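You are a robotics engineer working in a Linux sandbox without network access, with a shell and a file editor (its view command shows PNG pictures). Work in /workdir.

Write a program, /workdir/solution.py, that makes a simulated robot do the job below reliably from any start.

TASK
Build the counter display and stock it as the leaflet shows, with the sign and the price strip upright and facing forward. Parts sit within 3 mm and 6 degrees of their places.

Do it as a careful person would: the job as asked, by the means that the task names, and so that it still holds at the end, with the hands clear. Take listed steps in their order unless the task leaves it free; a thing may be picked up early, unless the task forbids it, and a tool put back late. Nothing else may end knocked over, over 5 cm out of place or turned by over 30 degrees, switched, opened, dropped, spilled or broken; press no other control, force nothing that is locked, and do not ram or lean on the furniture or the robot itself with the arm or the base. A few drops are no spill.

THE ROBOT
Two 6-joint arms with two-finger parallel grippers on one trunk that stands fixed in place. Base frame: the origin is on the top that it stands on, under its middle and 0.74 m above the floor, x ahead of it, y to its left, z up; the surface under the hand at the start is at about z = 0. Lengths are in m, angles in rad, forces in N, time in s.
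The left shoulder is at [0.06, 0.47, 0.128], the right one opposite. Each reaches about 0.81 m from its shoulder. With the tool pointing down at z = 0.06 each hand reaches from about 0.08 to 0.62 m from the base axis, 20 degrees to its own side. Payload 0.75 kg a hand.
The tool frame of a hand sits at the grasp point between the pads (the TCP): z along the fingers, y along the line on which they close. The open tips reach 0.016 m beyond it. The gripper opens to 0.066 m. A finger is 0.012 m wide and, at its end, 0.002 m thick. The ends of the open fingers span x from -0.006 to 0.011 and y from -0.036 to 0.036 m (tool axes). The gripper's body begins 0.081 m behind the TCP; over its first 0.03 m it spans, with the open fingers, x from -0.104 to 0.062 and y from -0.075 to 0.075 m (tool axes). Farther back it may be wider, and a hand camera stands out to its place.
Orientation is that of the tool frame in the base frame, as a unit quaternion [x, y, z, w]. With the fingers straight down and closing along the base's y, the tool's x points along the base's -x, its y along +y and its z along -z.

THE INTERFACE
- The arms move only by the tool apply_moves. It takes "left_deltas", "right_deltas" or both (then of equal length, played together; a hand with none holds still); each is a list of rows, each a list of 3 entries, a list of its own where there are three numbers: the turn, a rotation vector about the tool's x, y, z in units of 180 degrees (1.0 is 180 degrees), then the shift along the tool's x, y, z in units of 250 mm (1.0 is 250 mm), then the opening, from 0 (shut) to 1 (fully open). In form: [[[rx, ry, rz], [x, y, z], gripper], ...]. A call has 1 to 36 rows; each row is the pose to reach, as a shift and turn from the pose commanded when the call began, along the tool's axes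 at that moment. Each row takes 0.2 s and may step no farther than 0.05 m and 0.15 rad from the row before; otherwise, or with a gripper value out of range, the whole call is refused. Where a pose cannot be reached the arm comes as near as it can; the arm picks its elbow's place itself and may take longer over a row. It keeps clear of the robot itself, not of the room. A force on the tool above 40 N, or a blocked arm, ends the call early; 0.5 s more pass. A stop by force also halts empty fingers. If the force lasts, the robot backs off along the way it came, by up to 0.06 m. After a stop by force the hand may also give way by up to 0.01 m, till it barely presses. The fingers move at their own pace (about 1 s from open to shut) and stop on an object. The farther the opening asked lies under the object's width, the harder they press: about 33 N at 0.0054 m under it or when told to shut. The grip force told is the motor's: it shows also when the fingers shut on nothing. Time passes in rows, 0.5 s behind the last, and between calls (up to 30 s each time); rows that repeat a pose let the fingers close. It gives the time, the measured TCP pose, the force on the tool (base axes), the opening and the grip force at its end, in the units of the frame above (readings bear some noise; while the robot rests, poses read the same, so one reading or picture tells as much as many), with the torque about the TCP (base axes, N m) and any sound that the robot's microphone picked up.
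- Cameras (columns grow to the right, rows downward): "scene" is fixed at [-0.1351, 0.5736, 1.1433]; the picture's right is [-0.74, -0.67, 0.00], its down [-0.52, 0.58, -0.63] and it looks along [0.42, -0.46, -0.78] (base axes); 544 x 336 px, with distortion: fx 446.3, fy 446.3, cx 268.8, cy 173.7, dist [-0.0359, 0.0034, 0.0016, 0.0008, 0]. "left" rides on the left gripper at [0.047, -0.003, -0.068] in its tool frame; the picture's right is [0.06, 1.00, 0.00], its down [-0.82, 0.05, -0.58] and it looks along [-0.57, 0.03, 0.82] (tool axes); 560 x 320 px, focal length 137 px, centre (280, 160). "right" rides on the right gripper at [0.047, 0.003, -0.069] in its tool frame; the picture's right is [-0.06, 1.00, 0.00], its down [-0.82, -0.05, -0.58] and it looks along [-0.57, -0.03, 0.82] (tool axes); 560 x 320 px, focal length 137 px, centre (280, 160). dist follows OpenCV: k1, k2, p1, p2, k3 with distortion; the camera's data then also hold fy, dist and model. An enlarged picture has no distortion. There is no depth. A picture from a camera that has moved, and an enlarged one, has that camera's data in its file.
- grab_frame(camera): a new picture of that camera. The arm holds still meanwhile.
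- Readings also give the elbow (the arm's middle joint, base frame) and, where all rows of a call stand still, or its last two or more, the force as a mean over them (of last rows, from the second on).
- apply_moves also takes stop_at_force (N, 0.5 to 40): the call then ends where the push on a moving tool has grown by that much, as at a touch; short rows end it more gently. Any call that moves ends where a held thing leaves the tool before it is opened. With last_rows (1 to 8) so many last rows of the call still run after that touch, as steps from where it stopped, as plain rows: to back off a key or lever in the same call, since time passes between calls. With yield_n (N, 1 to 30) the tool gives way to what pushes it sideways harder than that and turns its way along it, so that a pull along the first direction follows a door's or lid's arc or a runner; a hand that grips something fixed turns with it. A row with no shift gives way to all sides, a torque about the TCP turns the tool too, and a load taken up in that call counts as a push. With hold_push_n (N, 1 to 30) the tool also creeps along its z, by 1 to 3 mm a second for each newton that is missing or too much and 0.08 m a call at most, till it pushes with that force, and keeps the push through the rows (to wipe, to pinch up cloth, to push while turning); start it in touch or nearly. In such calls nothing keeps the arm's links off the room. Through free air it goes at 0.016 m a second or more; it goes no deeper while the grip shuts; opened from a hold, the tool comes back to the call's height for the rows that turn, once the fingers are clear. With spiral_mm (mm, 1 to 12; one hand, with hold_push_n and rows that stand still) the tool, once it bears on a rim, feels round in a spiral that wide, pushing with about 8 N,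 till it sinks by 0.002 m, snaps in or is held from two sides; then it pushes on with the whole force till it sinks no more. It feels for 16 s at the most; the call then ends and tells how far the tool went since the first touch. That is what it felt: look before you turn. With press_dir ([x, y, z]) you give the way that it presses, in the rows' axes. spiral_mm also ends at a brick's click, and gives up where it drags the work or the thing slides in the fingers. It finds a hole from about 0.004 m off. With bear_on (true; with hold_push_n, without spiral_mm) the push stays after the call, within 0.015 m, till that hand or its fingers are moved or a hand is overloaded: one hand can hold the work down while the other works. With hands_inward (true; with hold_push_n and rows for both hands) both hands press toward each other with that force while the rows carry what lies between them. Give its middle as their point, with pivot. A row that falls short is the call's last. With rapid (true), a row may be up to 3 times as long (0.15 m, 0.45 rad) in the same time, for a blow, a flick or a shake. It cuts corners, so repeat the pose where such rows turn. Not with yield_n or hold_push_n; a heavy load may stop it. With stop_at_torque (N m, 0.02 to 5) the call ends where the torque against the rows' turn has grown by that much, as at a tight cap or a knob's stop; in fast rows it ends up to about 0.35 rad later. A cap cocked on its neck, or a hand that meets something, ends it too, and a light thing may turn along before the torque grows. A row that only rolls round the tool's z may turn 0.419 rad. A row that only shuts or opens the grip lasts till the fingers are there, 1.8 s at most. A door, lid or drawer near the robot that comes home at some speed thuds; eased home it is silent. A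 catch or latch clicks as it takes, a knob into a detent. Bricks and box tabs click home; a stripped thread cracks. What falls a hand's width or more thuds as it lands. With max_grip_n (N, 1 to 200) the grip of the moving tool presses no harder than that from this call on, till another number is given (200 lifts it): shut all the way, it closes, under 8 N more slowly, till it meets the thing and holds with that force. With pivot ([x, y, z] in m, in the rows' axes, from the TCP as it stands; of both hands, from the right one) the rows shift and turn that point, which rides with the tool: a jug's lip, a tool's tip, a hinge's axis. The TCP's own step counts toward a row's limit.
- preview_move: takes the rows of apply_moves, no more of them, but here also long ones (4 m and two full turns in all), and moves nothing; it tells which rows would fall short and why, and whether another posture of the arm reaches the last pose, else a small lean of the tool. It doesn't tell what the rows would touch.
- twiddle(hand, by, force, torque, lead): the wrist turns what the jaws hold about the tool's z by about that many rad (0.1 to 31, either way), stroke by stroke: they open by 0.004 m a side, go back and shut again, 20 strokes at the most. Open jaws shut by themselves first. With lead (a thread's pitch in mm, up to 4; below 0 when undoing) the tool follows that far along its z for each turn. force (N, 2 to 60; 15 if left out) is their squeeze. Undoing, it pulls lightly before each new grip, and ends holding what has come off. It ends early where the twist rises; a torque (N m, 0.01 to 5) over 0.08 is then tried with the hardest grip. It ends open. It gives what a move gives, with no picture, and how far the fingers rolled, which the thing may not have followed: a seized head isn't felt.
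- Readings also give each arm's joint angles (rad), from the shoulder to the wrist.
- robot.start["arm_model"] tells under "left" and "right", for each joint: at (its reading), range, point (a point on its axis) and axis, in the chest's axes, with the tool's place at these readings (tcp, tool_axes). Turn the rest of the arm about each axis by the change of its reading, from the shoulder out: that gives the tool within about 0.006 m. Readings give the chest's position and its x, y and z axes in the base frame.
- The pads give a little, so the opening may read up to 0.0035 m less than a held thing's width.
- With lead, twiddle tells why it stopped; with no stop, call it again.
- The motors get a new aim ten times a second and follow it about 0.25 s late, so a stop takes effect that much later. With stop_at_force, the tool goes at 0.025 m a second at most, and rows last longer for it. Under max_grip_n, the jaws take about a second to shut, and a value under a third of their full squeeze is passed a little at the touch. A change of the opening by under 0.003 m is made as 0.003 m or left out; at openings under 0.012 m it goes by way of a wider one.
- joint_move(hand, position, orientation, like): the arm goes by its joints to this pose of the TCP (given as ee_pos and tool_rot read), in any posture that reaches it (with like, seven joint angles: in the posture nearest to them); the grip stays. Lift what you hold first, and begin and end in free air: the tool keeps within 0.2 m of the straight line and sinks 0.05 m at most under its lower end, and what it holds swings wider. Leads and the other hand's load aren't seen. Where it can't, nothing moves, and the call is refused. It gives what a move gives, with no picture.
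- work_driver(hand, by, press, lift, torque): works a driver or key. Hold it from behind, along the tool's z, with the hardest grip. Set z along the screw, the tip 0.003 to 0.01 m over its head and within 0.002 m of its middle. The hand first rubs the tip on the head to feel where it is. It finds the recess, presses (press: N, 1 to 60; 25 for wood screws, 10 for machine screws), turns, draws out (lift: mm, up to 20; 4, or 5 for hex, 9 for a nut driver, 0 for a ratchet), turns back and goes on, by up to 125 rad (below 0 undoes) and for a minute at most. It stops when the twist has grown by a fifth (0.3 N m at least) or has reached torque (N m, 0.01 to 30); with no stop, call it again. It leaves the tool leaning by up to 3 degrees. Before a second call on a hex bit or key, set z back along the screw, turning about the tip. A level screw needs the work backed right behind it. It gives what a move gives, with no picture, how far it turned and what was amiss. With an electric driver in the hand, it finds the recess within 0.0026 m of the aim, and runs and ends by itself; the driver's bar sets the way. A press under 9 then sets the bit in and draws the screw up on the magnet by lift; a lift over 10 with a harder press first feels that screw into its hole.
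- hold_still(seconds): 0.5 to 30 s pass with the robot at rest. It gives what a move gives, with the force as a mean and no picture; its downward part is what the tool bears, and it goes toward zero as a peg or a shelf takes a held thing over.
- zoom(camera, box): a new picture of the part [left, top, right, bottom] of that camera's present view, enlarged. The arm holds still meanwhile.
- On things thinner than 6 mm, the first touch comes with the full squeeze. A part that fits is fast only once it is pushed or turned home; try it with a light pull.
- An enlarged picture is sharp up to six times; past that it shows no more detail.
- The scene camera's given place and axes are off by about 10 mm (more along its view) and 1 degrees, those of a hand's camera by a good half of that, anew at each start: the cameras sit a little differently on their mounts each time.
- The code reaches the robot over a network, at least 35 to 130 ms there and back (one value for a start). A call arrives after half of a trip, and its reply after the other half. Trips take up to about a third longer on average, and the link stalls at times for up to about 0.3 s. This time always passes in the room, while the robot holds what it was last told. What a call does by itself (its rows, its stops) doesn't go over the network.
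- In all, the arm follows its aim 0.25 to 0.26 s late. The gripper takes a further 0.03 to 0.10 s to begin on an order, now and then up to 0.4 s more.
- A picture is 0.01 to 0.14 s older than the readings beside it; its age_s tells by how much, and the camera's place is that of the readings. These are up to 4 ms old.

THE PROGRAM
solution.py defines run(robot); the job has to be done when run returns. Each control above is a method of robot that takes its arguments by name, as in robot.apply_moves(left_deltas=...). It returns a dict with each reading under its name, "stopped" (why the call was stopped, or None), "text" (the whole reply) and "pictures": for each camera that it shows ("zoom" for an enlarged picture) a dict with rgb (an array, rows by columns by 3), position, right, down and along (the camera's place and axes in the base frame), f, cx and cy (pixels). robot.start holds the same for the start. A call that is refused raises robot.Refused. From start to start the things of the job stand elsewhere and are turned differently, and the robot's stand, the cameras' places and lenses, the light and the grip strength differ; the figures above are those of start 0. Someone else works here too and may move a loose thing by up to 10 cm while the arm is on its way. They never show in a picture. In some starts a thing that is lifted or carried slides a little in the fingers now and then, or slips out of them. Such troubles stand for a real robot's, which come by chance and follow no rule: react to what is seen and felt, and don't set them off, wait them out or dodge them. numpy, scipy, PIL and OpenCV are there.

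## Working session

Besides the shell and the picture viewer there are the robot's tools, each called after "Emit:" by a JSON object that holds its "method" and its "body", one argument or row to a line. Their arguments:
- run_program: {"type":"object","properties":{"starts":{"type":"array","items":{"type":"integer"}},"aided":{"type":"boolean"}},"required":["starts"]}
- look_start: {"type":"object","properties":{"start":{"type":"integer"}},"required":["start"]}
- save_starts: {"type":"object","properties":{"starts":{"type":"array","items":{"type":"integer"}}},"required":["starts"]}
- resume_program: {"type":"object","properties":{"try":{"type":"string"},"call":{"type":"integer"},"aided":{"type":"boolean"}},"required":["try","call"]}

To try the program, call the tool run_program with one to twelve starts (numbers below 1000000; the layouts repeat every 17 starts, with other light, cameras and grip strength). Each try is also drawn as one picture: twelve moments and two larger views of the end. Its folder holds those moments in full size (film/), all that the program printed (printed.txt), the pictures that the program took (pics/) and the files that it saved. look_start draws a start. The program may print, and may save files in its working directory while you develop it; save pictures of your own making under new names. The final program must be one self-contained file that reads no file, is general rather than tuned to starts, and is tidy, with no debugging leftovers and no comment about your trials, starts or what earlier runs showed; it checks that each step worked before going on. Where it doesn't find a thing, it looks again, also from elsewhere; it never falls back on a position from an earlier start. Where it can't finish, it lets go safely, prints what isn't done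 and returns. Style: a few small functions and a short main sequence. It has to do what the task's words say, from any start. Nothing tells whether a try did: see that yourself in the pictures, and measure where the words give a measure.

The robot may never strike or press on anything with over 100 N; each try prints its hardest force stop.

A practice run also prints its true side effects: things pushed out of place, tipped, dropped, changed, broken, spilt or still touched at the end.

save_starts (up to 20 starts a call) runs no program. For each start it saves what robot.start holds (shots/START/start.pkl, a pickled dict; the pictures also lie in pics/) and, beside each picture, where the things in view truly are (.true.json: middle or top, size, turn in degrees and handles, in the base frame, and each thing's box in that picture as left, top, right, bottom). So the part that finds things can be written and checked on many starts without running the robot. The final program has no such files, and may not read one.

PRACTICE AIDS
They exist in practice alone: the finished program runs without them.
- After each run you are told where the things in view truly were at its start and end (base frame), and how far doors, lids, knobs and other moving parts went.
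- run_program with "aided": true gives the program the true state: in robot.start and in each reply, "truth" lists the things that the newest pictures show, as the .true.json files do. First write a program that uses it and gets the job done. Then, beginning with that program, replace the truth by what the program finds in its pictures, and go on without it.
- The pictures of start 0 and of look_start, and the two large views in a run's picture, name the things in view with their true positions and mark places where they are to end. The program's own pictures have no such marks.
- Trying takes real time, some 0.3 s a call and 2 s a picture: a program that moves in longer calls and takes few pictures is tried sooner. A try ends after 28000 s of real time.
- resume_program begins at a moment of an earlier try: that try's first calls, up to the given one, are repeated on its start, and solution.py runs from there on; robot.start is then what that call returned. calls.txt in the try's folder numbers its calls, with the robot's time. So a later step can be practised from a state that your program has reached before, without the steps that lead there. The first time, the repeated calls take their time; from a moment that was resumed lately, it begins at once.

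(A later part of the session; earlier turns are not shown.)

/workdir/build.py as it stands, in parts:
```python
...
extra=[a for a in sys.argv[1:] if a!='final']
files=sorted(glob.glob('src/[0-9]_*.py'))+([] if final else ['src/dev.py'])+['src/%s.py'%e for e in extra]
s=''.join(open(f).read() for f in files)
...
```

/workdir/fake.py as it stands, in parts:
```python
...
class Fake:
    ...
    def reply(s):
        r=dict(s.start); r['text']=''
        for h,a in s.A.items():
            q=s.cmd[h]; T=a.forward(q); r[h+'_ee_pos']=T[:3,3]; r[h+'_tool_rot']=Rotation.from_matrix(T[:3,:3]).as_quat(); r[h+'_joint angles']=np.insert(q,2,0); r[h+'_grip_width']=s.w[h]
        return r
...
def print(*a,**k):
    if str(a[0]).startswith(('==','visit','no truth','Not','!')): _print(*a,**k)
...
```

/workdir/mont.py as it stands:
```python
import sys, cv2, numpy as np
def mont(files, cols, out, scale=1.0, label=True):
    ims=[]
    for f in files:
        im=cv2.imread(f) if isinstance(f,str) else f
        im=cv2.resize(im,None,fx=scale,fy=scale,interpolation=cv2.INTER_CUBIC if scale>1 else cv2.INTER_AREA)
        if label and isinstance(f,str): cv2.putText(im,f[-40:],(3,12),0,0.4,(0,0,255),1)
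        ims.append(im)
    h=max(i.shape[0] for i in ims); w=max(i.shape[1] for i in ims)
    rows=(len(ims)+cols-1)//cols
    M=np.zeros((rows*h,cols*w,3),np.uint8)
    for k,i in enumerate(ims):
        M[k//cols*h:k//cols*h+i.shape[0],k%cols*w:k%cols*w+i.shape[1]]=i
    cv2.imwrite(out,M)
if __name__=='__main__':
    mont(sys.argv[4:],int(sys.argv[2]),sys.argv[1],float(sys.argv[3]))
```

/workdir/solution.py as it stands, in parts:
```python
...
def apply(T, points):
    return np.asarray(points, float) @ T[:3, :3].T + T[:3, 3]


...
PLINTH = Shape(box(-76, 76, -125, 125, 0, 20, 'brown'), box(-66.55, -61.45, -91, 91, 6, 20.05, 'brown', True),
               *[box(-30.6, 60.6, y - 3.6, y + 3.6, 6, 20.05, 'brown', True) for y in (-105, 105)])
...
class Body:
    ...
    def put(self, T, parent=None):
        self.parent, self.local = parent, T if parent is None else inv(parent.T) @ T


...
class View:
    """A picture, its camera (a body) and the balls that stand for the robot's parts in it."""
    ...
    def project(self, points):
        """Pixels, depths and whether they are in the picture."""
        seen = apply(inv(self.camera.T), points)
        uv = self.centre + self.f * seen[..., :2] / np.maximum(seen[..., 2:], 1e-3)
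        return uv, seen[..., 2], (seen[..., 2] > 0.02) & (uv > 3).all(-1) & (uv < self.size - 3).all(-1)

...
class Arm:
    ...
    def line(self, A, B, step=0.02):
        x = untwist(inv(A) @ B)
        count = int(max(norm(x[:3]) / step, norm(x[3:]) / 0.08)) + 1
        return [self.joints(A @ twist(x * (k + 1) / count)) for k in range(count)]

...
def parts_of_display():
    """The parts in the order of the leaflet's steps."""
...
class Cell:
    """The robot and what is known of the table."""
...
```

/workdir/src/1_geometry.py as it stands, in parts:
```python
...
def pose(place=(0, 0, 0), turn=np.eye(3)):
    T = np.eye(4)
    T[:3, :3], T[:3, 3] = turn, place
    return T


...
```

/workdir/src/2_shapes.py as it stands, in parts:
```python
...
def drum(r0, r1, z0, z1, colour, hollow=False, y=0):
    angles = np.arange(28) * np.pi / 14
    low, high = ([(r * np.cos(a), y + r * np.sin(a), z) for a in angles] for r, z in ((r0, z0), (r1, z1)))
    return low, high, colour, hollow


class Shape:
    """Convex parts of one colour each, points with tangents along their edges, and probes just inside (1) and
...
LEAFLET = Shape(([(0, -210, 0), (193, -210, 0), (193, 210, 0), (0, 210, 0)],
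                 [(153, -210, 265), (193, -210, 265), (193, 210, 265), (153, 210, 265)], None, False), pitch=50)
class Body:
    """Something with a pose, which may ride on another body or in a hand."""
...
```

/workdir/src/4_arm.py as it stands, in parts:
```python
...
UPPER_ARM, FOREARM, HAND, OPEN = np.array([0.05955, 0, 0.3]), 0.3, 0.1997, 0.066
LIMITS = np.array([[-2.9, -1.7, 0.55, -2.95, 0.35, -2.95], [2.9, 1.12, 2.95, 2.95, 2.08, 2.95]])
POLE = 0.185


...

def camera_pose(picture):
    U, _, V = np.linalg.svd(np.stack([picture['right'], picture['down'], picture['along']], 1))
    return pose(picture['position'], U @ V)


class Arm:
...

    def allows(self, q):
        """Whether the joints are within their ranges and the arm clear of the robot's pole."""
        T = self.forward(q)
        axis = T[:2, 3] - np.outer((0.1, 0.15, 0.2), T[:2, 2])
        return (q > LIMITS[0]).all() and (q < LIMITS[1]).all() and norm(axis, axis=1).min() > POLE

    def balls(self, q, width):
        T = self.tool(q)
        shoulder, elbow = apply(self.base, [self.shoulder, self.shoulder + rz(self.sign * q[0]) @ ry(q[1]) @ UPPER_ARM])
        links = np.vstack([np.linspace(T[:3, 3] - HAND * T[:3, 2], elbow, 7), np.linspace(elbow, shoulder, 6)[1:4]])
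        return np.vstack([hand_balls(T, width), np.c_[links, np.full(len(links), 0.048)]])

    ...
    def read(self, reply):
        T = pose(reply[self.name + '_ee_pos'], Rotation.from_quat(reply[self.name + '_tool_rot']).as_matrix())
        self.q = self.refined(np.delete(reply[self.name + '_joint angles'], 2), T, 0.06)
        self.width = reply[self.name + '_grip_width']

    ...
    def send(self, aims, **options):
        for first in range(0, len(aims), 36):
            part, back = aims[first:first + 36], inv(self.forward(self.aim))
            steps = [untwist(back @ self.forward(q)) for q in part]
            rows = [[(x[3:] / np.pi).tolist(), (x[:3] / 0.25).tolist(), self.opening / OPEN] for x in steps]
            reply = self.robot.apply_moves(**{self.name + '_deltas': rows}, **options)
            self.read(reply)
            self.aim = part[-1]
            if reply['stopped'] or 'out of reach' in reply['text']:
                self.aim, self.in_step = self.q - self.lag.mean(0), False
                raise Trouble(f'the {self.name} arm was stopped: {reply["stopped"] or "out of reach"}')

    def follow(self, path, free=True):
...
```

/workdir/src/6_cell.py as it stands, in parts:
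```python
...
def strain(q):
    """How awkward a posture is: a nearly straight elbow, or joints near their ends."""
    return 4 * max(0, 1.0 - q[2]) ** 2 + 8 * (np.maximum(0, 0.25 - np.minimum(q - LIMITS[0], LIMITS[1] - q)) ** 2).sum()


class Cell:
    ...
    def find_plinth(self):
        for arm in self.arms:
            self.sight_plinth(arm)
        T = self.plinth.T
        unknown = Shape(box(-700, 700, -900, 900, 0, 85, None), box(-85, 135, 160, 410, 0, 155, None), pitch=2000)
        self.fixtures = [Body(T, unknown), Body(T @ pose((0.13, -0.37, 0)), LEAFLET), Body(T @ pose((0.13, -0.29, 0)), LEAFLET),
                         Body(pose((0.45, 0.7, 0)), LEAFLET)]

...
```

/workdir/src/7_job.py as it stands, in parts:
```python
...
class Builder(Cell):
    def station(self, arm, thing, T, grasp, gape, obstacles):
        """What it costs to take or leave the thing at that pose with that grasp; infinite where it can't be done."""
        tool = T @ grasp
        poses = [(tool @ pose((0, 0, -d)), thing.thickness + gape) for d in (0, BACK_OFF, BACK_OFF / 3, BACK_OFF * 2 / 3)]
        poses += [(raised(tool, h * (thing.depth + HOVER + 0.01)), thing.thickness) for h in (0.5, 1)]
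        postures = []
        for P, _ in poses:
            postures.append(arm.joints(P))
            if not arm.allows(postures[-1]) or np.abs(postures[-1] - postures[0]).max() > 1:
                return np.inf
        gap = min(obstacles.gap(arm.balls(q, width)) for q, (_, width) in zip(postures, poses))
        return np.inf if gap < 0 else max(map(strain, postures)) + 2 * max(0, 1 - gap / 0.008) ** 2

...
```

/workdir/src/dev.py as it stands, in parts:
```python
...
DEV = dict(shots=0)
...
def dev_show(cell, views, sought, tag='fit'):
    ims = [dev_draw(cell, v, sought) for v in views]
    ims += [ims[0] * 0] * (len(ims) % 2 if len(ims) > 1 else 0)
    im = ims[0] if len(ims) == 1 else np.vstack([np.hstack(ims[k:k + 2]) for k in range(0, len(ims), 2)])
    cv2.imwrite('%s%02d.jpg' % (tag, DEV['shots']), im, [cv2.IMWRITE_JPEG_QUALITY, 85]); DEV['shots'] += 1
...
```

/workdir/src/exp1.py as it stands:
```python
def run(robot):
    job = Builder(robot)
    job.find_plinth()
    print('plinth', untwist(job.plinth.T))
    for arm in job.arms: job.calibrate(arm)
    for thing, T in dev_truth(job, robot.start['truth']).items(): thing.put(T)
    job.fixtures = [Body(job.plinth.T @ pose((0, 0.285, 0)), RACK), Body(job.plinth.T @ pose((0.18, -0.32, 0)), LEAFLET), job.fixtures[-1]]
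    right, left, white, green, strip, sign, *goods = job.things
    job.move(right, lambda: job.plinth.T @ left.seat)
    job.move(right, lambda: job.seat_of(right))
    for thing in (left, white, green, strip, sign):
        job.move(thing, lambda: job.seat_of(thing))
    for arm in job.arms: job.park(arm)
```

View /workdir/runs/011_start13/fit00.jpg

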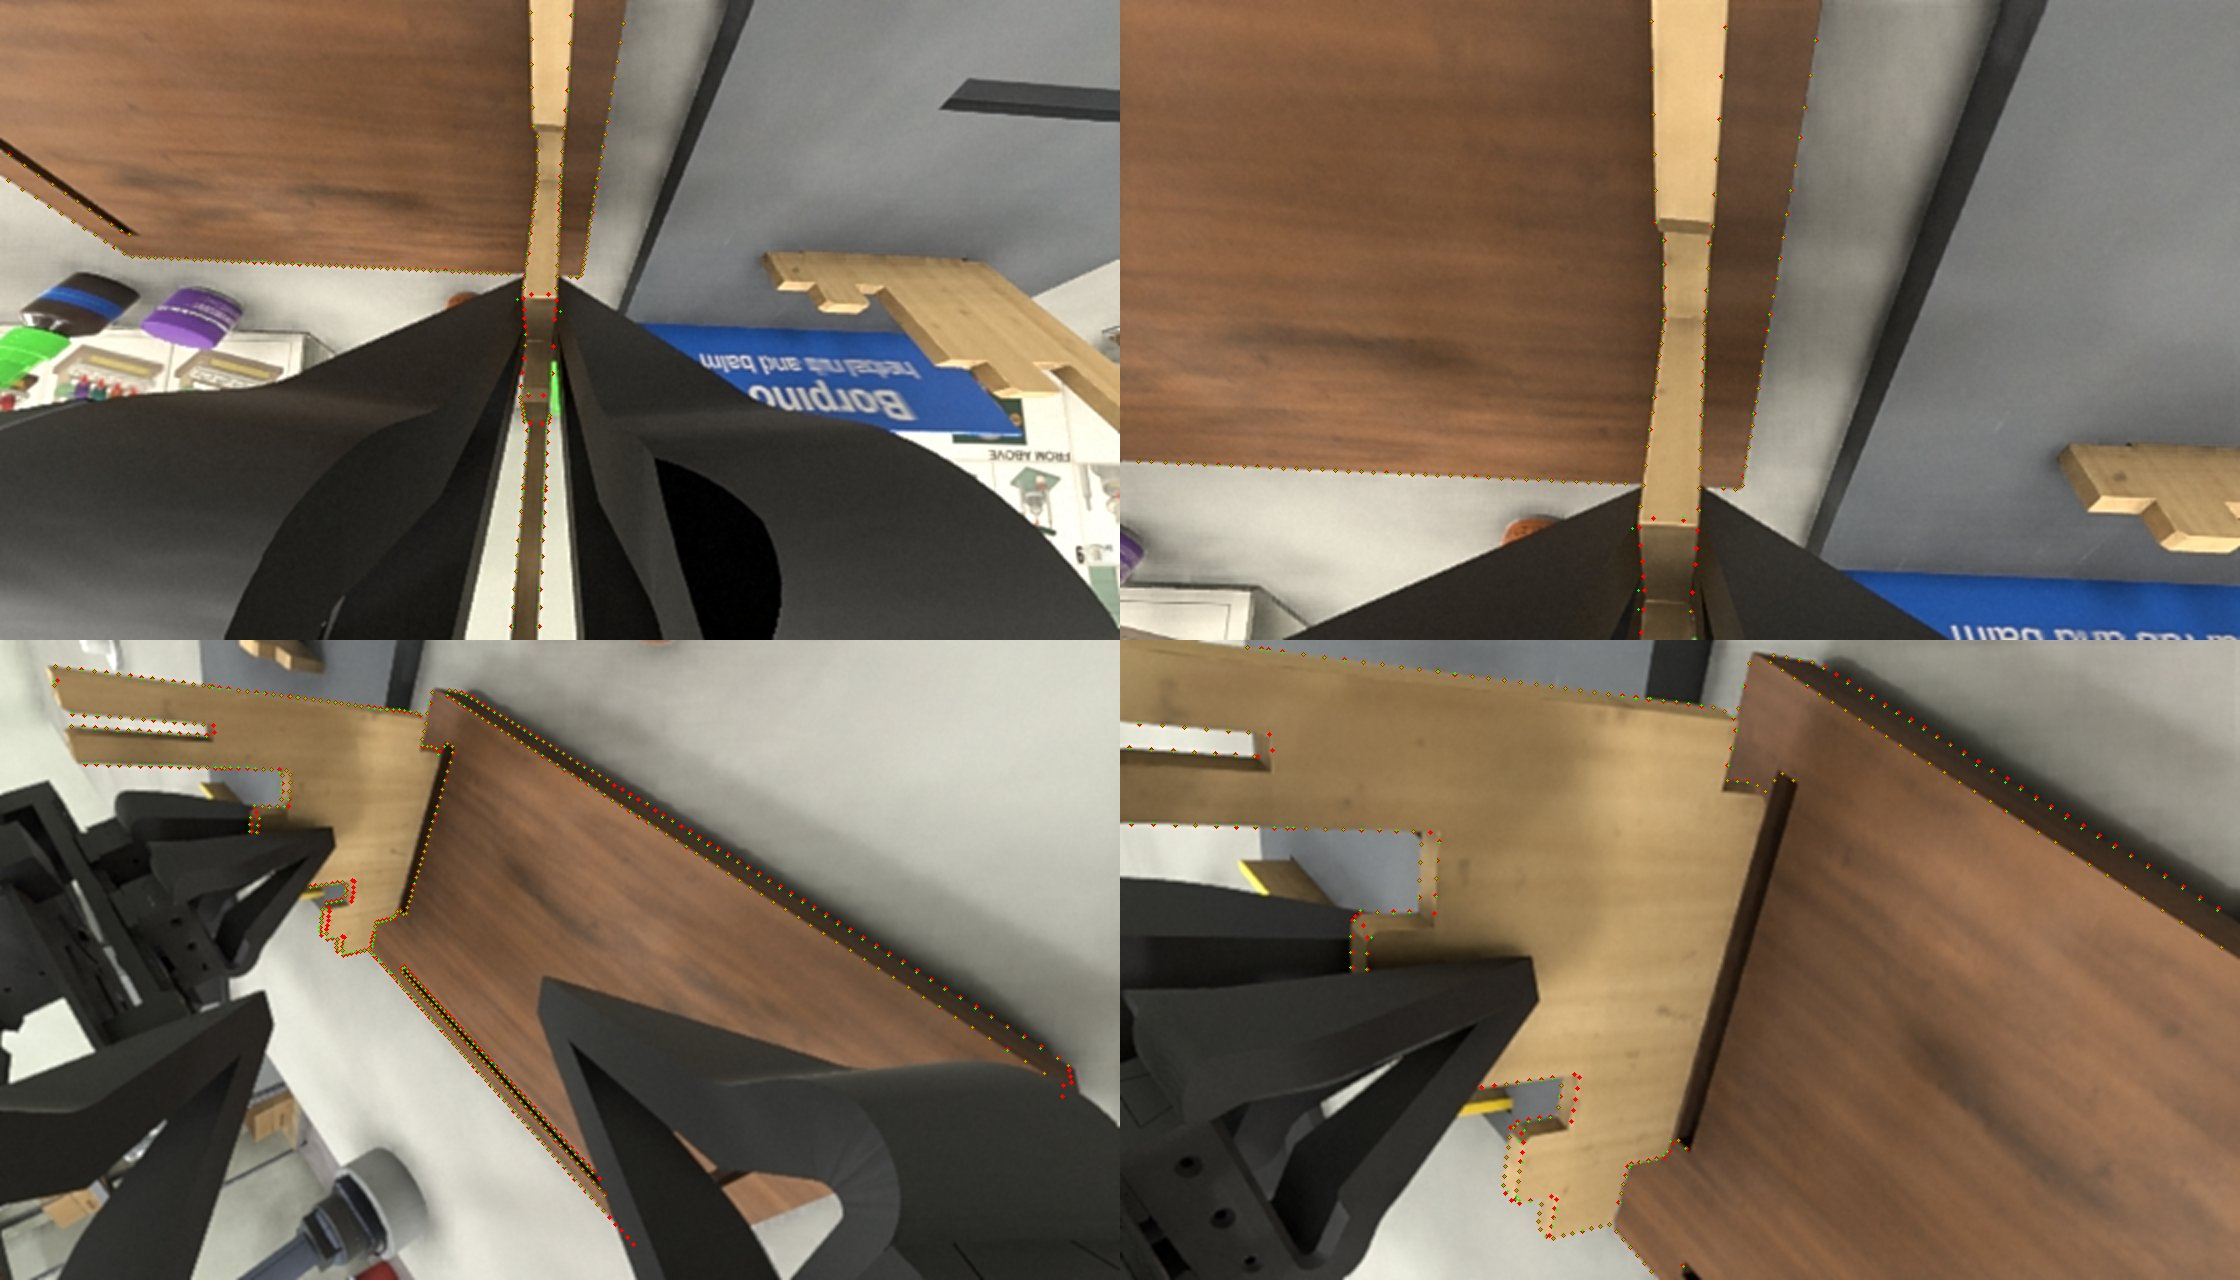

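```bash
cd /workdir && python3 - <<'E'
s=open('src/4_arm.py').read()
s=s.replace("LIMITS = np.array([[-2.9, -1.7, 0.55, -2.95, 0.35, -2.95], [2.9, 1.12, 2.95, 2.95, 2.08, 2.95]])\nPOLE = 0.185\n","LIMITS = np.array([[-1.3, -1.7, 0.55, -2.95, 0.35, -2.95], [1.32, 1.12, 2.95, 2.95, 2.08, 2.95]])\n")
a=s.index("    def allows(self, q):"); b=s.index("    def balls(self")
s=s[:a]+s[b:]
s=s.replace("def camera_pose(picture):",'''def allowed(q):
    return (q > LIMITS[0]).all() and (q < LIMITS[1]).all()


def camera_pose(picture):''')
s=s.replace("""                self.aim, self.in_step = self.q - self.lag.mean(0), False
""","""                self.aim, self.in_step = self.q - self.lag.mean(0), False
                print('!', [v for k, v in reply.items() if 'reach' in k], self.q, part[-1])  #dev
""")
open('src/4_arm.py','w').write(s)
for f in ('src/6_cell.py','src/7_job.py'):
    s=open(f).read(); s=s.replace('arm.allows(','allowed(')
    s=s.replace("8 * (np.maximum(0, 0.25 - np.minimum(q - LIMITS[0], LIMITS[1] - q)) ** 2).sum()","0.5 * (np.maximum(0, 1 - np.minimum(q - LIMITS[0], LIMITS[1] - q) / [0.06, 0.1, 0.1, 0.3, 0.25, 0.3]) ** 2).sum()")
    s=s.replace("Body(pose((0.45, 0.7, 0)), LEAFLET)]","Body(pose((0.45, 0.7, 0)), LEAFLET), Body(self.arms[0].base, POLE)]")
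    open(f,'w').write(s)
s=open('src/2_shapes.py').read()
s=s.replace("RACK = ","POLE = Shape(drum(65, 65, 0, 70, None), drum(45, 45, 0, 900, None), pitch=1000)\nRACK = ")
open('src/2_shapes.py','w').write(s)
s=open('src/dev.py').read()
s=s.replace("""    ims = [dev_draw""","""    pickle.dump(dict(views=[dict(png=cv2.imencode('.png', v.rgb)[1], f=v.f, c=v.centre, T=v.camera.T, cam=id(v.camera), white=v.white, balls=v.balls) for v in views],
                     poses=[b.T if b.local is not None else None for b in (cell.plinth, *cell.things)], sought=[(cell.plinth, *cell.things).index(b) for b in sought]), open('%s%02d.pkl' % (tag, DEV['shots']), 'wb'))
    ims = [dev_draw""")
open('src/dev.py','w').write(s)
s=open('src/exp1.py').read()
s=s.replace("job.fixtures[-1]]","*job.fixtures[-2:]]")
open('src/exp1.py','w').write(s)
E
python3 build.py exp1 && python3 fake.py 13 9 2>&1 | tail -20
```

```text
896 lines
START 13
== right side left 0.07 tilt 20 [ 8.  0. 60.] [ 1.07  0.37  1.62 -0.36  1.01  1.24]
Traceback (most recent call last):
  File "/workdir/fake.py", line 45, in <module>
    try: run(f)
         ~~~^^^
  File "<string>", line 893, in run
  File "<string>", line 833, in move
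ValueError: not enough values to unpack (expected 5, got 1)
```

Emit:
{"method": "run_program", "body": {
  "starts": [13],
  "aided": true
}}

```text
start 13: the program crashed; ended at 319 s after 181 calls; force stops 0; side effects: display low is still touched; picture: runs/013_start13/film.png
truly, at the start (base frame, m): stepped side middle [0.301, 0.261, 0.076], turned 0.0 degrees; stepped side middle [0.371, 0.261, 0.076], turned 0.0 degrees; blue header sign middle [0.441, 0.265, 0.047], turned -90.0 degrees; yellow price strip middle [0.241, 0.265, 0.022], turned -90.0 degrees; white step board middle [0.224, -0.284, 0.007], turned -93.0 degrees; green step board middle [0.307, -0.345, 0.007], turned -91.0 degrees; red balm jar middle [0.08, -0.274, 0.017], turned -157.0 degrees; sealed spray middle [0.574, 0.037, 0.039], turned 55.0 degrees; orange balm jar middle [0.448, 0.027, 0.017], turned 4.0 degrees; sealed spray middle [0.443, -0.234, 0.039], turned -64.0 degrees; teal balm jar middle [0.435, -0.488, 0.017], turned 34.0 degrees; sealed spray middle [0.462, 0.099, 0.039], turned -90.0 degrees; purple balm jar middle [0.456, -0.173, 0.017], turned -83.0 degrees; sealed spray middle [0.4, -0.414, 0.039], turned -135.0 degrees; display plinth middle [0.316, -0.02, 0.01], turned -90.0 degrees; display leaflet middle [0.594, -0.339, 0.133], turned -89.0 degrees
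truly, at the end (base frame, m): stepped side middle [0.325, -0.125, 0.078], turned -91.0 degrees; stepped side middle [0.328, 0.089, 0.078], turned -91.0 degrees; blue header sign middle [0.441, 0.265, 0.047], turned -90.0 degrees; yellow price strip middle [0.241, 0.265, 0.022], turned -90.0 degrees; white step board middle [0.293, -0.02, 0.069], turned 88.0 degrees; green step board middle [0.307, -0.345, 0.007], turned -91.0 degrees; red balm jar middle [0.08, -0.274, 0.017], turned -157.0 degrees; sealed spray middle [0.574, 0.037, 0.039], turned 55.0 degrees; orange balm jar middle [0.448, 0.027, 0.017], turned 4.0 degrees; sealed spray middle [0.443, -0.234, 0.039], turned -64.0 degrees; teal balm jar middle [0.435, -0.488, 0.017], turned 34.0 degrees; sealed spray middle [0.462, 0.099, 0.039], turned -90.0 degrees; purple balm jar middle [0.456, -0.173, 0.017], turned -83.0 degrees; sealed spray middle [0.4, -0.414, 0.039], turned -135.0 degrees; display plinth middle [0.315, -0.018, 0.01], turned -91.0 degrees; display leaflet middle [0.594, -0.339, 0.133], turned -89.0 degrees
.0 | 0.3 -0.4 0.5]
peck 4 [1.5 -1.8 3.3 | -0.2 -0.2 0.6] [1.5 -0.9 2.5 | 0.3 -0.3 0.5]
peck 5 [1.4 -1.4 2.4 | -0.3 0.0 0.5] [1.5 -1.1 2.2 | 0.0 -0.2 0.5]
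peck 6 [1.6 -1.3 2.4 | -0.1 -0.1 0.5] [1.7 -1.2 2.2 | -0.1 -0.2 0.4]
peck 7 [1.5 -3.1 2.1 | -0.3 -0.1 0.3] [1.4 -2.1 1.9 | 0.0 -0.3 0.3]
peck 8 [1.6 -1.5 1.9 | -0.6 0.1 0.2] [1.8 -0.9 1.6 | -0.4 -0.0 0.1]
peck 9 [1.8 -1.0 1.6 | -0.3 -0.1 -0.0] [1.5 -0.5 1.4 | -0.0 -0.3 0.0]
peck 10 [-0.0 -0.6 3.0 | -0.2 -0.1 -0.2] [-0.1 0.6 1.4 | 0.4 -0.2 -0.0]
peck 11 [-0.1 0.0 1.4 | -0.2 0.1 0.1] [0.1 0.3 1.0 | -0.0 -0.4 0.1]
peck 12 [0.1 -0.0 1.1 | -0.1 0.1 0.1] [0.4 0.2 0.9 | 0.2 -0.3 -0.1]
peck 13 [0.3 0.1 1.0 | -0.3 0.2 0.1] [0.5 0.2 0.7 | 0.2 -0.4 -0.1]
peck 14 [0.4 -0.6 0.7 | -0.1 -0.0 -0.0] [0.3 -0.2 0.6 | 0.1 -0.0 -0.0]
peck 15 [-0.0 -1.2 0.8 | -0.2 0.1 -0.2] [-0.0 0.1 0.4 | 0.1 -0.4 -0.2]
peck 16 [-0.1 -0.4 0.4 | -0.3 0.1 -0.1] [-0.0 0.4 0.0 | 0.4 -0.1 -0.0]
peck 17 [-0.2 -1.0 0.3 | -0.5 0.1 0.1] [-0.0 0.3 -0.0 | 0.1 0.1 0.2]
peck 18 [0.2 -0.8 0.3 | -0.1 0.1 0.2] [0.7 0.2 -0.2 | 0.1 -0.4 -0.1]
peck 19 [-0.3 -1.2 0.9 | -0.0 0.3 0.3] [-0.3 -0.0 -0.2 | 0.1 -0.2 0.1]
peck 20 [-0.1 0.1 -0.2 | -0.4 0.1 0.1] [-0.1 -0.3 -0.2 | 0.4 -0.3 -0.0]
peck 21 [-0.3 -0.7 -0.2 | -0.1 0.2 0.1] [-0.0 0.0 -0.5 | 0.1 -0.2 -0.0]
peck 22 [0.0 -0.3 -0.3 | -0.3 0.1 0.1] [0.0 0.2 -0.4 | -0.1 0.0 -0.0]
peck 23 [-0.5 -2.9 -0.6 | -0.3 0.1 -0.3] [-0.9 -1.6 -0.8 | 0.0 0.1 -0.2]
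peck 24 [-0.7 -1.5 -0.6 | -0.5 0.1 -0.1] [-0.6 -0.7 -0.8 | 0.1 0.0 -0.0]
peck 25 [-0.4 -0.7 -0.7 | -0.4 0.2 0.2] [-0.2 -0.0 -1.0 | 0.0 -0.1 0.1]
peck 26 [-0.8 -1.3 0.6 | -0.3 0.2 -0.0] [-0.7 -0.4 -1.1 | -0.1 -0.0 -0.2]
peck 27 [-0.3 -0.2 2.5 | -0.2 0.2 0.2] [-0.4 -0.2 -1.2 | -0.2 -0.1 -0.0]
peck 28 [0.2 -0.5 1.8 | -0.3 0.1 0.0] [0.0 0.2 -1.1 | 0.1 0.2 0.1]
peck 29 [1.2 -0.1 2.0 | -0.1 0.0 -0.2] [1.2 0.2 -1.2 | 0.2 -0.3 -0.3]
Traceback (most recent call last):
  File "solution.py", line 895, in run
    job.move(thing, lambda: job.seat_of(thing))
    ~~~~~~~~^^^^^^^^^^^^^^^^^^^^^^^^^^^^^^^^^^^
  File "solution.py", line 841, in move
    self.insert(arm, thing, end() @ turn)
    ~~~~~~~~~~~^^^^^^^^^^^^^^^^^^^^^^^^^^
  File "solution.py", line 830, in insert
    raise Trouble(f'the {thing.name} does not go in')
<run_path>.Trouble: the white board does not go in
```

```bash
cd /workdir && grep -v '^cal\|^search' runs/013_start13/printed.txt | head -75; ls runs/013_start13
```

```text
plinth [ 0.32 -0.02  0.    0.    0.    0.05]
== right side left 0.07 tilt 20 [ 8.  0. 60.] [ 1.06  0.37  1.62 -0.35  1.02  1.27]
pick look 0.92 [-0.6 -0.9 -0.0 | -0.0 0.0 0.0]
pick look 0.91 [0.2 -0.2 0.1 | -0.0 0.0 -0.0]
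grip 0.0048 [0.2 -0.1 0.1 | -0.1 0.1 -0.0]
measure 
   cam 0.00 [0.0 -0.6 0.4 | 0.1 0.0 -0.0] 
   cam 0.00 [0.3 -0.5 0.0 | -0.0 -0.1 -0.1] 
   right side 0.83 [-0.6 0.6 0.4 | 0.2 0.1 -0.1] 
   plinth 0.92 [0.3 -0.4 0.0 | -0.0 -0.0 0.0]
peck 0 [-2.2 -0.0 1.7 | 0.1 0.5 -0.2] [-0.8 -0.5 -5.6 | 0.0 0.2 -0.1]
down [-0.8 -0.3 0.0 | -0.0 0.1 -0.1]
== right side right 1.59 tilt 30 [-3.  0. 50.] [ 1.1   0.25  1.9  -0.61  0.86  1.47]
pick look 0.86 [-1.3 0.4 0.0 | -0.0 0.0 0.2]
pick look 0.88 [-0.3 0.0 0.2 | -0.0 -0.0 -0.0]
grip 0.0048 [2.7 -1.1 3.7 | 0.3 0.3 -0.1]
measure 
   cam 0.00 [-0.3 0.8 0.0 | 0.2 0.1 0.2] 
   cam 0.00 [-0.9 0.2 0.2 | 0.2 -0.2 0.1] 
   right side 0.84 [0.4 -0.1 -0.1 | 0.4 -0.4 -0.8] 
   plinth 0.95 [-0.7 0.2 -0.0 | 0.0 -0.0 -0.1]
peck 0 [-0.3 -0.2 2.5 | -0.2 0.0 -0.0] [0.1 0.5 -3.2 | 0.1 -0.2 0.1]
down [-0.1 0.5 1.2 | 0.3 -0.2 0.1]
== left side left 0.0 tilt 0 [ 8.  0. 60.] [0.93 0.48 1.4  0.01 1.28 0.96]
pick look 0.89 [0.0 -0.7 0.2 | 0.0 0.0 0.1]
pick look 0.79 [-0.2 -0.1 0.1 | 0.0 -0.0 0.1]
grip 0.0048 [-0.5 0.3 -0.3 | 0.1 -0.1 -0.1]
measure 
   cam 0.00 [-0.3 -0.3 0.2 | -0.1 0.1 0.1] 
   cam 0.00 [-0.1 0.1 -0.0 | 0.1 0.2 0.0] 
   right side 0.79 [0.6 0.8 0.4 | -0.3 -0.0 0.1] 
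   left side 0.82 [-0.2 0.5 0.7 | 0.1 -0.1 -0.2] 
   plinth 0.96 [0.5 0.6 0.0 | 0.0 0.0 0.0]
peck 0 [1.1 1.0 1.9 | 0.1 0.0 -0.2] [-0.3 -0.3 -5.3 | -0.2 0.1 -0.1]
down [-0.1 -0.2 0.6 | -0.2 -0.2 -0.1]
== white board right 0.32 tilt 0 [ 0.  0. 10.] [ 1.08  0.6   1.23  0.03  1.32 -0.52]
pick look 0.94 [0.6 -0.1 2.0 | 0.2 -0.0 0.1]
pick look 0.96 [-0.2 -0.1 0.5 | 0.1 -0.0 0.0]
grip 0.0476 [0.3 0.4 0.5 | -0.1 0.1 -0.3]
measure 
   cam 0.00 [-0.8 -0.2 0.4 | 0.2 0.1 -0.1] 
   cam 0.00 [-0.9 0.7 0.9 | 0.3 0.4 0.4] 
   right side 0.46 [-0.9 -0.5 -1.1 | -0.5 0.3 -0.2] 
   left side 0.62 [-1.1 -0.6 0.6 | -1.5 -0.2 -0.6] 
   white board 0.27 [-1.1 0.9 0.1 | 2.4 -0.3 0.4] 
   plinth 0.85 [-1.1 -1.1 -0.0 | 0.0 -0.0 -0.2]
peck 0 [1.5 1.0 10.5 | 0.4 -0.5 0.5] [1.3 1.6 8.9 | 1.1 -0.7 0.4]
peck 1 [1.4 0.6 8.6 | 0.4 -0.4 0.4] [1.5 1.4 7.0 | 0.9 -0.6 0.4]
peck 2 [1.7 -0.3 6.9 | 0.3 -0.5 0.4] [1.4 0.5 5.1 | 0.6 -0.6 0.4]
peck 3 [1.5 -1.2 5.0 | 0.0 -0.3 0.5] [1.7 -0.8 4.0 | 0.3 -0.4 0.5]
peck 4 [1.5 -1.8 3.3 | -0.2 -0.2 0.6] [1.5 -0.9 2.5 | 0.3 -0.3 0.5]
peck 5 [1.4 -1.4 2.4 | -0.3 0.0 0.5] [1.5 -1.1 2.2 | 0.0 -0.2 0.5]
peck 6 [1.6 -1.3 2.4 | -0.1 -0.1 0.5] [1.7 -1.2 2.2 | -0.1 -0.2 0.4]
peck 7 [1.5 -3.1 2.1 | -0.3 -0.1 0.3] [1.4 -2.1 1.9 | 0.0 -0.3 0.3]
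peck 8 [1.6 -1.5 1.9 | -0.6 0.1 0.2] [1.8 -0.9 1.6 | -0.4 -0.0 0.1]
peck 9 [1.8 -1.0 1.6 | -0.3 -0.1 -0.0] [1.5 -0.5 1.4 | -0.0 -0.3 0.0]
peck 10 [-0.0 -0.6 3.0 | -0.2 -0.1 -0.2] [-0.1 0.6 1.4 | 0.4 -0.2 -0.0]
peck 11 [-0.1 0.0 1.4 | -0.2 0.1 0.1] [0.1 0.3 1.0 | -0.0 -0.4 0.1]
peck 12 [0.1 -0.0 1.1 | -0.1 0.1 0.1] [0.4 0.2 0.9 | 0.2 -0.3 -0.1]
peck 13 [0.3 0.1 1.0 | -0.3 0.2 0.1] [0.5 0.2 0.7 | 0.2 -0.4 -0.1]
peck 14 [0.4 -0.6 0.7 | -0.1 -0.0 -0.0] [0.3 -0.2 0.6 | 0.1 -0.0 -0.0]
peck 15 [-0.0 -1.2 0.8 | -0.2 0.1 -0.2] [-0.0 0.1 0.4 | 0.1 -0.4 -0.2]
peck 16 [-0.1 -0.4 0.4 | -0.3 0.1 -0.1] [-0.0 0.4 0.0 | 0.4 -0.1 -0.0]
peck 17 [-0.2 -1.0 0.3 | -0.5 0.1 0.1] [-0.0 0.3 -0.0 | 0.1 0.1 0.2]
peck 18 [0.2 -0.8 0.3 | -0.1 0.1 0.2] [0.7 0.2 -0.2 | 0.1 -0.4 -0.1]
peck 19 [-0.3 -1.2 0.9 | -0.0 0.3 0.3] [-0.3 -0.0 -0.2 | 0.1 -0.2 0.1]
peck 20 [-0.1 0.1 -0.2 | -0.4 0.1 0.1] [-0.1 -0.3 -0.2 | 0.4 -0.3 -0.0]
peck 21 [-0.3 -0.7 -0.2 | -0.1 0.2 0.1] [-0.0 0.0 -0.5 | 0.1 -0.2 -0.0]
peck 22 [0.0 -0.3 -0.3 | -0.3 0.1 0.1] [0.0 0.2 -0.4 | -0.1 0.0 -0.0]
peck 23 [-0.5 -2.9 -0.6 | -0.3 0.1 -0.3] [-0.9 -1.6 -0.8 | 0.0 0.1 -0.2]
peck 24 [-0.7 -1.5 -0.6 | -0.5 0.1 -0.1] [-0.6 -0.7 -0.8 | 0.1 0.0 -0.0]
peck 25 [-0.4 -0.7 -0.7 | -0.4 0.2 0.2] [-0.2 -0.0 -1.0 | 0.0 -0.1 0.1]
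peck 26 [-0.8 -1.3 0.6 | -0.3 0.2 -0.0] [-0.7 -0.4 -1.1 | -0.1 -0.0 -0.2]
peck 27 [-0.3 -0.2 2.5 | -0.2 0.2 0.2] [-0.4 -0.2 -1.2 | -0.2 -0.1 -0.0]
peck 28 [0.2 -0.5 1.8 | -0.3 0.1 0.0] [0.0 0.2 -1.1 | 0.1 0.2 0.1]
calls.txt
film
film.png
fit00.jpg
fit00.pkl
fit01.jpg
fit01.pkl
fit02.jpg
fit02.pkl
fit03.jpg
fit03.pkl
pics
printed.txt
solution.py
```

View /workdir/runs/013_start13/fit03.jpg

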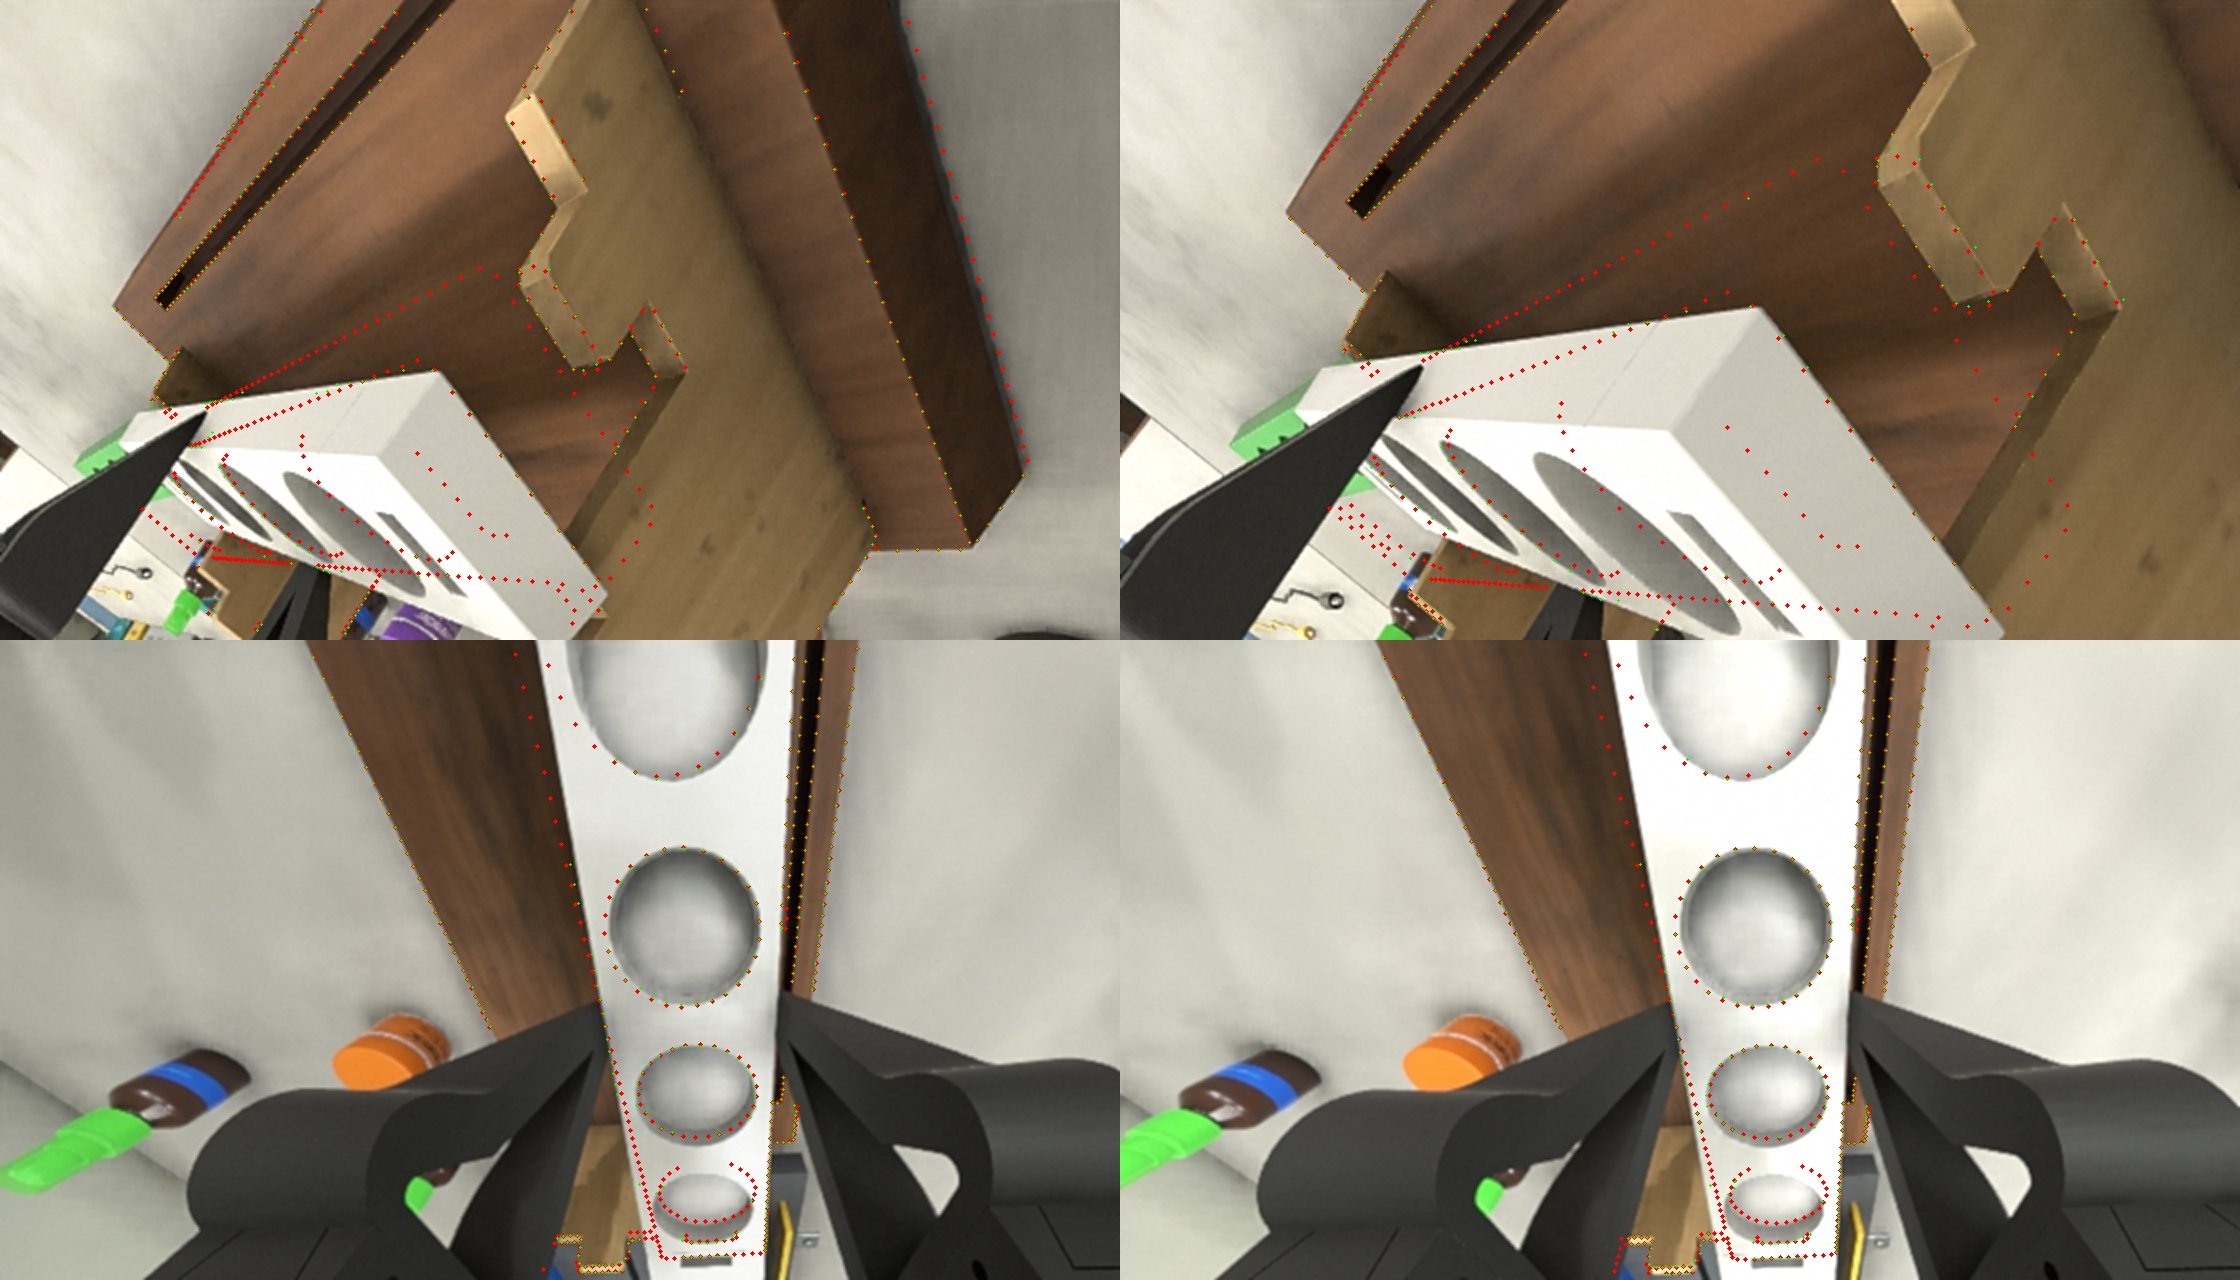

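```bash
cd /workdir && ls runs/013_start13/film runs/013_start13/pics | tail -60 | tr '\n' ' '; sed -n 100,125p runs/013_start13/calls.txt | tr '\n' ';'
```

```text
040_right.json 040_right.png 043_right.json 043_right.png 045_right.json 045_right.png 048_right.json 048_right.png 051_right.json 051_right.png 053_right.json 053_right.png 059_zoom.json 059_zoom.png 061_zoom.json 061_zoom.png 069_zoom.json 069_zoom.png 070_zoom.json 070_zoom.png 071_zoom.json 071_zoom.png 072_zoom.json 072_zoom.png 085_zoom.json 085_zoom.png 087_zoom.json 087_zoom.png 095_zoom.json 095_zoom.png 096_zoom.json 096_zoom.png 097_zoom.json 097_zoom.png 098_zoom.json 098_zoom.png 110_zoom.json 110_zoom.png 112_zoom.json 112_zoom.png 121_zoom.json 121_zoom.png 122_zoom.json 122_zoom.png 123_zoom.json 123_zoom.png 124_zoom.json 124_zoom.png 135_zoom.json 135_zoom.png 137_zoom.json 137_zoom.png 146_zoom.json 146_zoom.png 147_zoom.json 147_zoom.png 148_zoom.json 148_zoom.png 149_zoom.json 149_zoom.png 100 207.0 s apply_moves;101 208.4 s apply_moves;102 209.8 s apply_moves;103 211.1 s apply_moves;104 212.9 s apply_moves;105 214.3 s apply_moves;106 219.4 s apply_moves;107 225.6 s apply_moves;108 226.4 s apply_moves;109 226.5 s zoom;110 227.9 s apply_moves;111 228.0 s zoom;112 229.4 s apply_moves;113 231.1 s apply_moves;114 232.7 s apply_moves;115 240.7 s apply_moves;116 242.1 s apply_moves;117 247.6 s apply_moves;118 247.7 s zoom;119 247.7 s zoom;120 247.8 s zoom;121 247.9 s zoom;122 250.2 s apply_moves;123 252.2 s apply_moves;124 253.4 s apply_moves;125 255.1 s apply_moves;
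```

View /workdir/runs/013_start13/film.png

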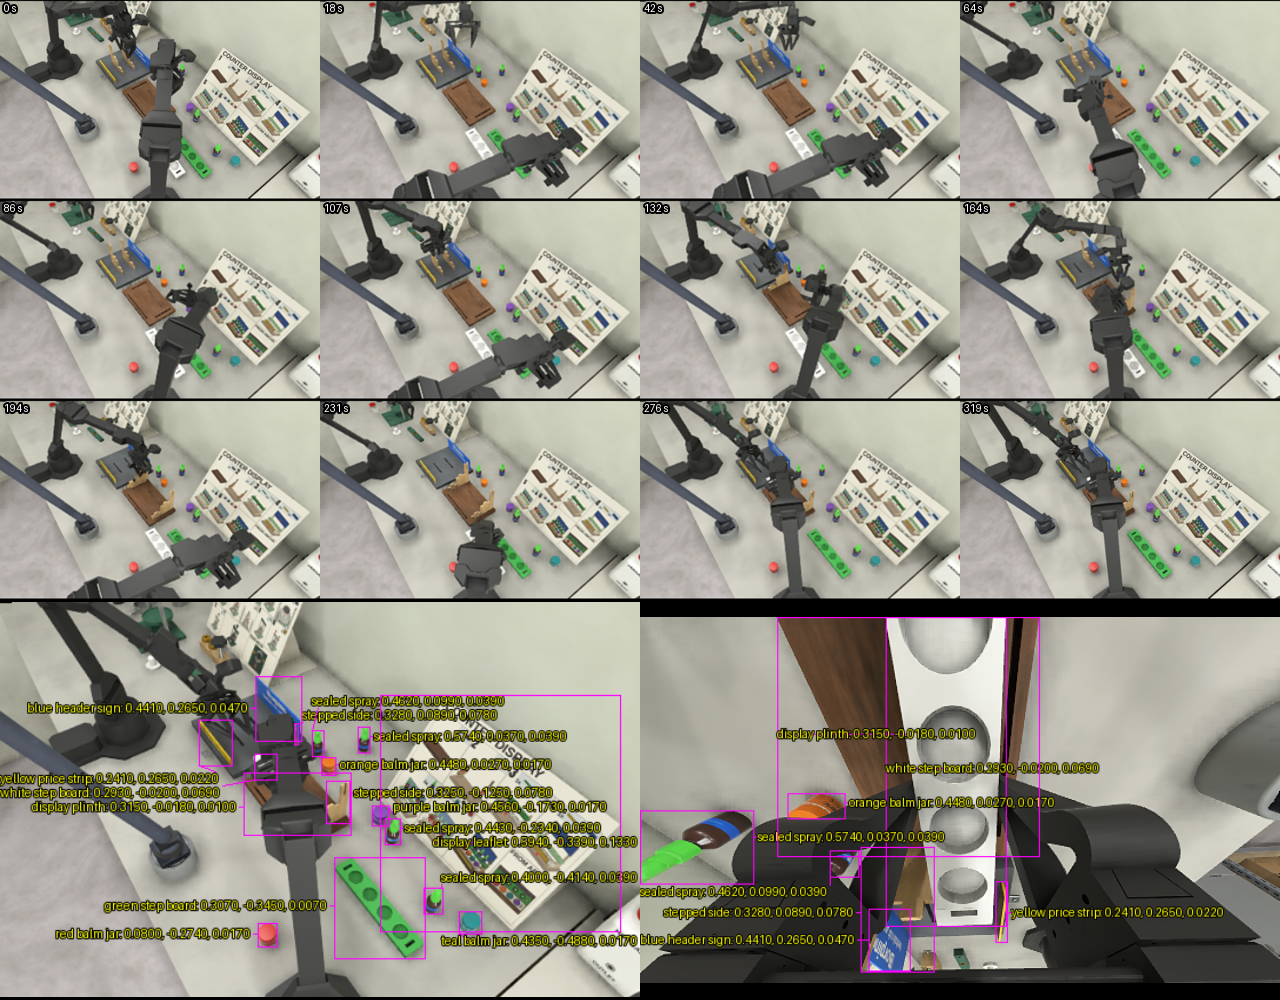

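```bash
cd /workdir && cat > off.py <<'E'
"""offline helpers: exec(open('off.py').read())"""
import glob,json,time
from mont import mont
exec(open('solution.py').read())
class Stub:
    def __init__(s): s.plinth=Body(None,PLINTH); s.things=parts_of_display()
    bodies=Cell.bodies
def load(path):
    d=pickle.load(open(glob.glob(path)[0],'rb')); c=Stub(); all_=[c.plinth,*c.things]
    for b,T in zip(all_,d['poses']): b.put(T)
    cams={}; views=[]
    for v in d['views']:
        views.append(View(dict(rgb=cv2.imdecode(v['png'],1),f=v['f'],cx=v['c'][0],cy=v['c'][1]),cams.setdefault(v['cam'],Body(v['T'])),v['white'],v['balls']))
    return c,views,[all_[k] for k in d['sought']]
def rectify(v,F,ur,vr,res,grid=0.005):
    us=np.arange(ur[0],ur[1],res); vs=np.arange(vr[1],vr[0],-res)
    X=apply(F,np.stack(np.broadcast_arrays(us[None,:],0,vs[:,None]),-1)); uv=(v.project(X)[0]-0.5).astype(np.float32)
    im=cv2.remap(v.rgb,uv[...,0],uv[...,1],cv2.INTER_CUBIC)[...,::-1].copy(); g=im.copy()
    for u in np.arange(np.ceil(ur[0]/grid)*grid,ur[1],grid):
        x=int(round((u-ur[0])/res)); cv2.line(g,(x,0),(x,len(vs)),(255,0,0),1); cv2.putText(im,'%d'%round(u*1000),(x+2,12),0,0.4,(0,0,255),1)
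    for w in np.arange(np.ceil(vr[0]/grid)*grid,vr[1],grid):
        y=int(round((vr[1]-w)/res)); cv2.line(g,(0,y),(len(us),y),(255,0,0),1); cv2.putText(im,'%d'%round(w*1000),(2,y-2),0,0.4,(0,0,255),1)
    return cv2.addWeighted(im,0.75,g,0.25,0)
E
cat > tmp/t2.py <<'E'
exec(open('off.py').read())
ims=[]
for k,vi in ((0,2),(1,0),(2,2)):
    c,V,S=load(f'runs/013*/fit0{k}.pkl'); side=S[1]; v=V[vi]; sg=np.sign(apply(inv(side.T),v.camera.T[:3,3])[1])
    ims.append(rectify(v,side.T@pose((0,0.003*sg,0)),(-.07,.065),(-.005,.15),0.0002))
mont(ims,3,'tmp/a.png',1)
E
python3 - < tmp/t2.py
```

```text
(no output)
```

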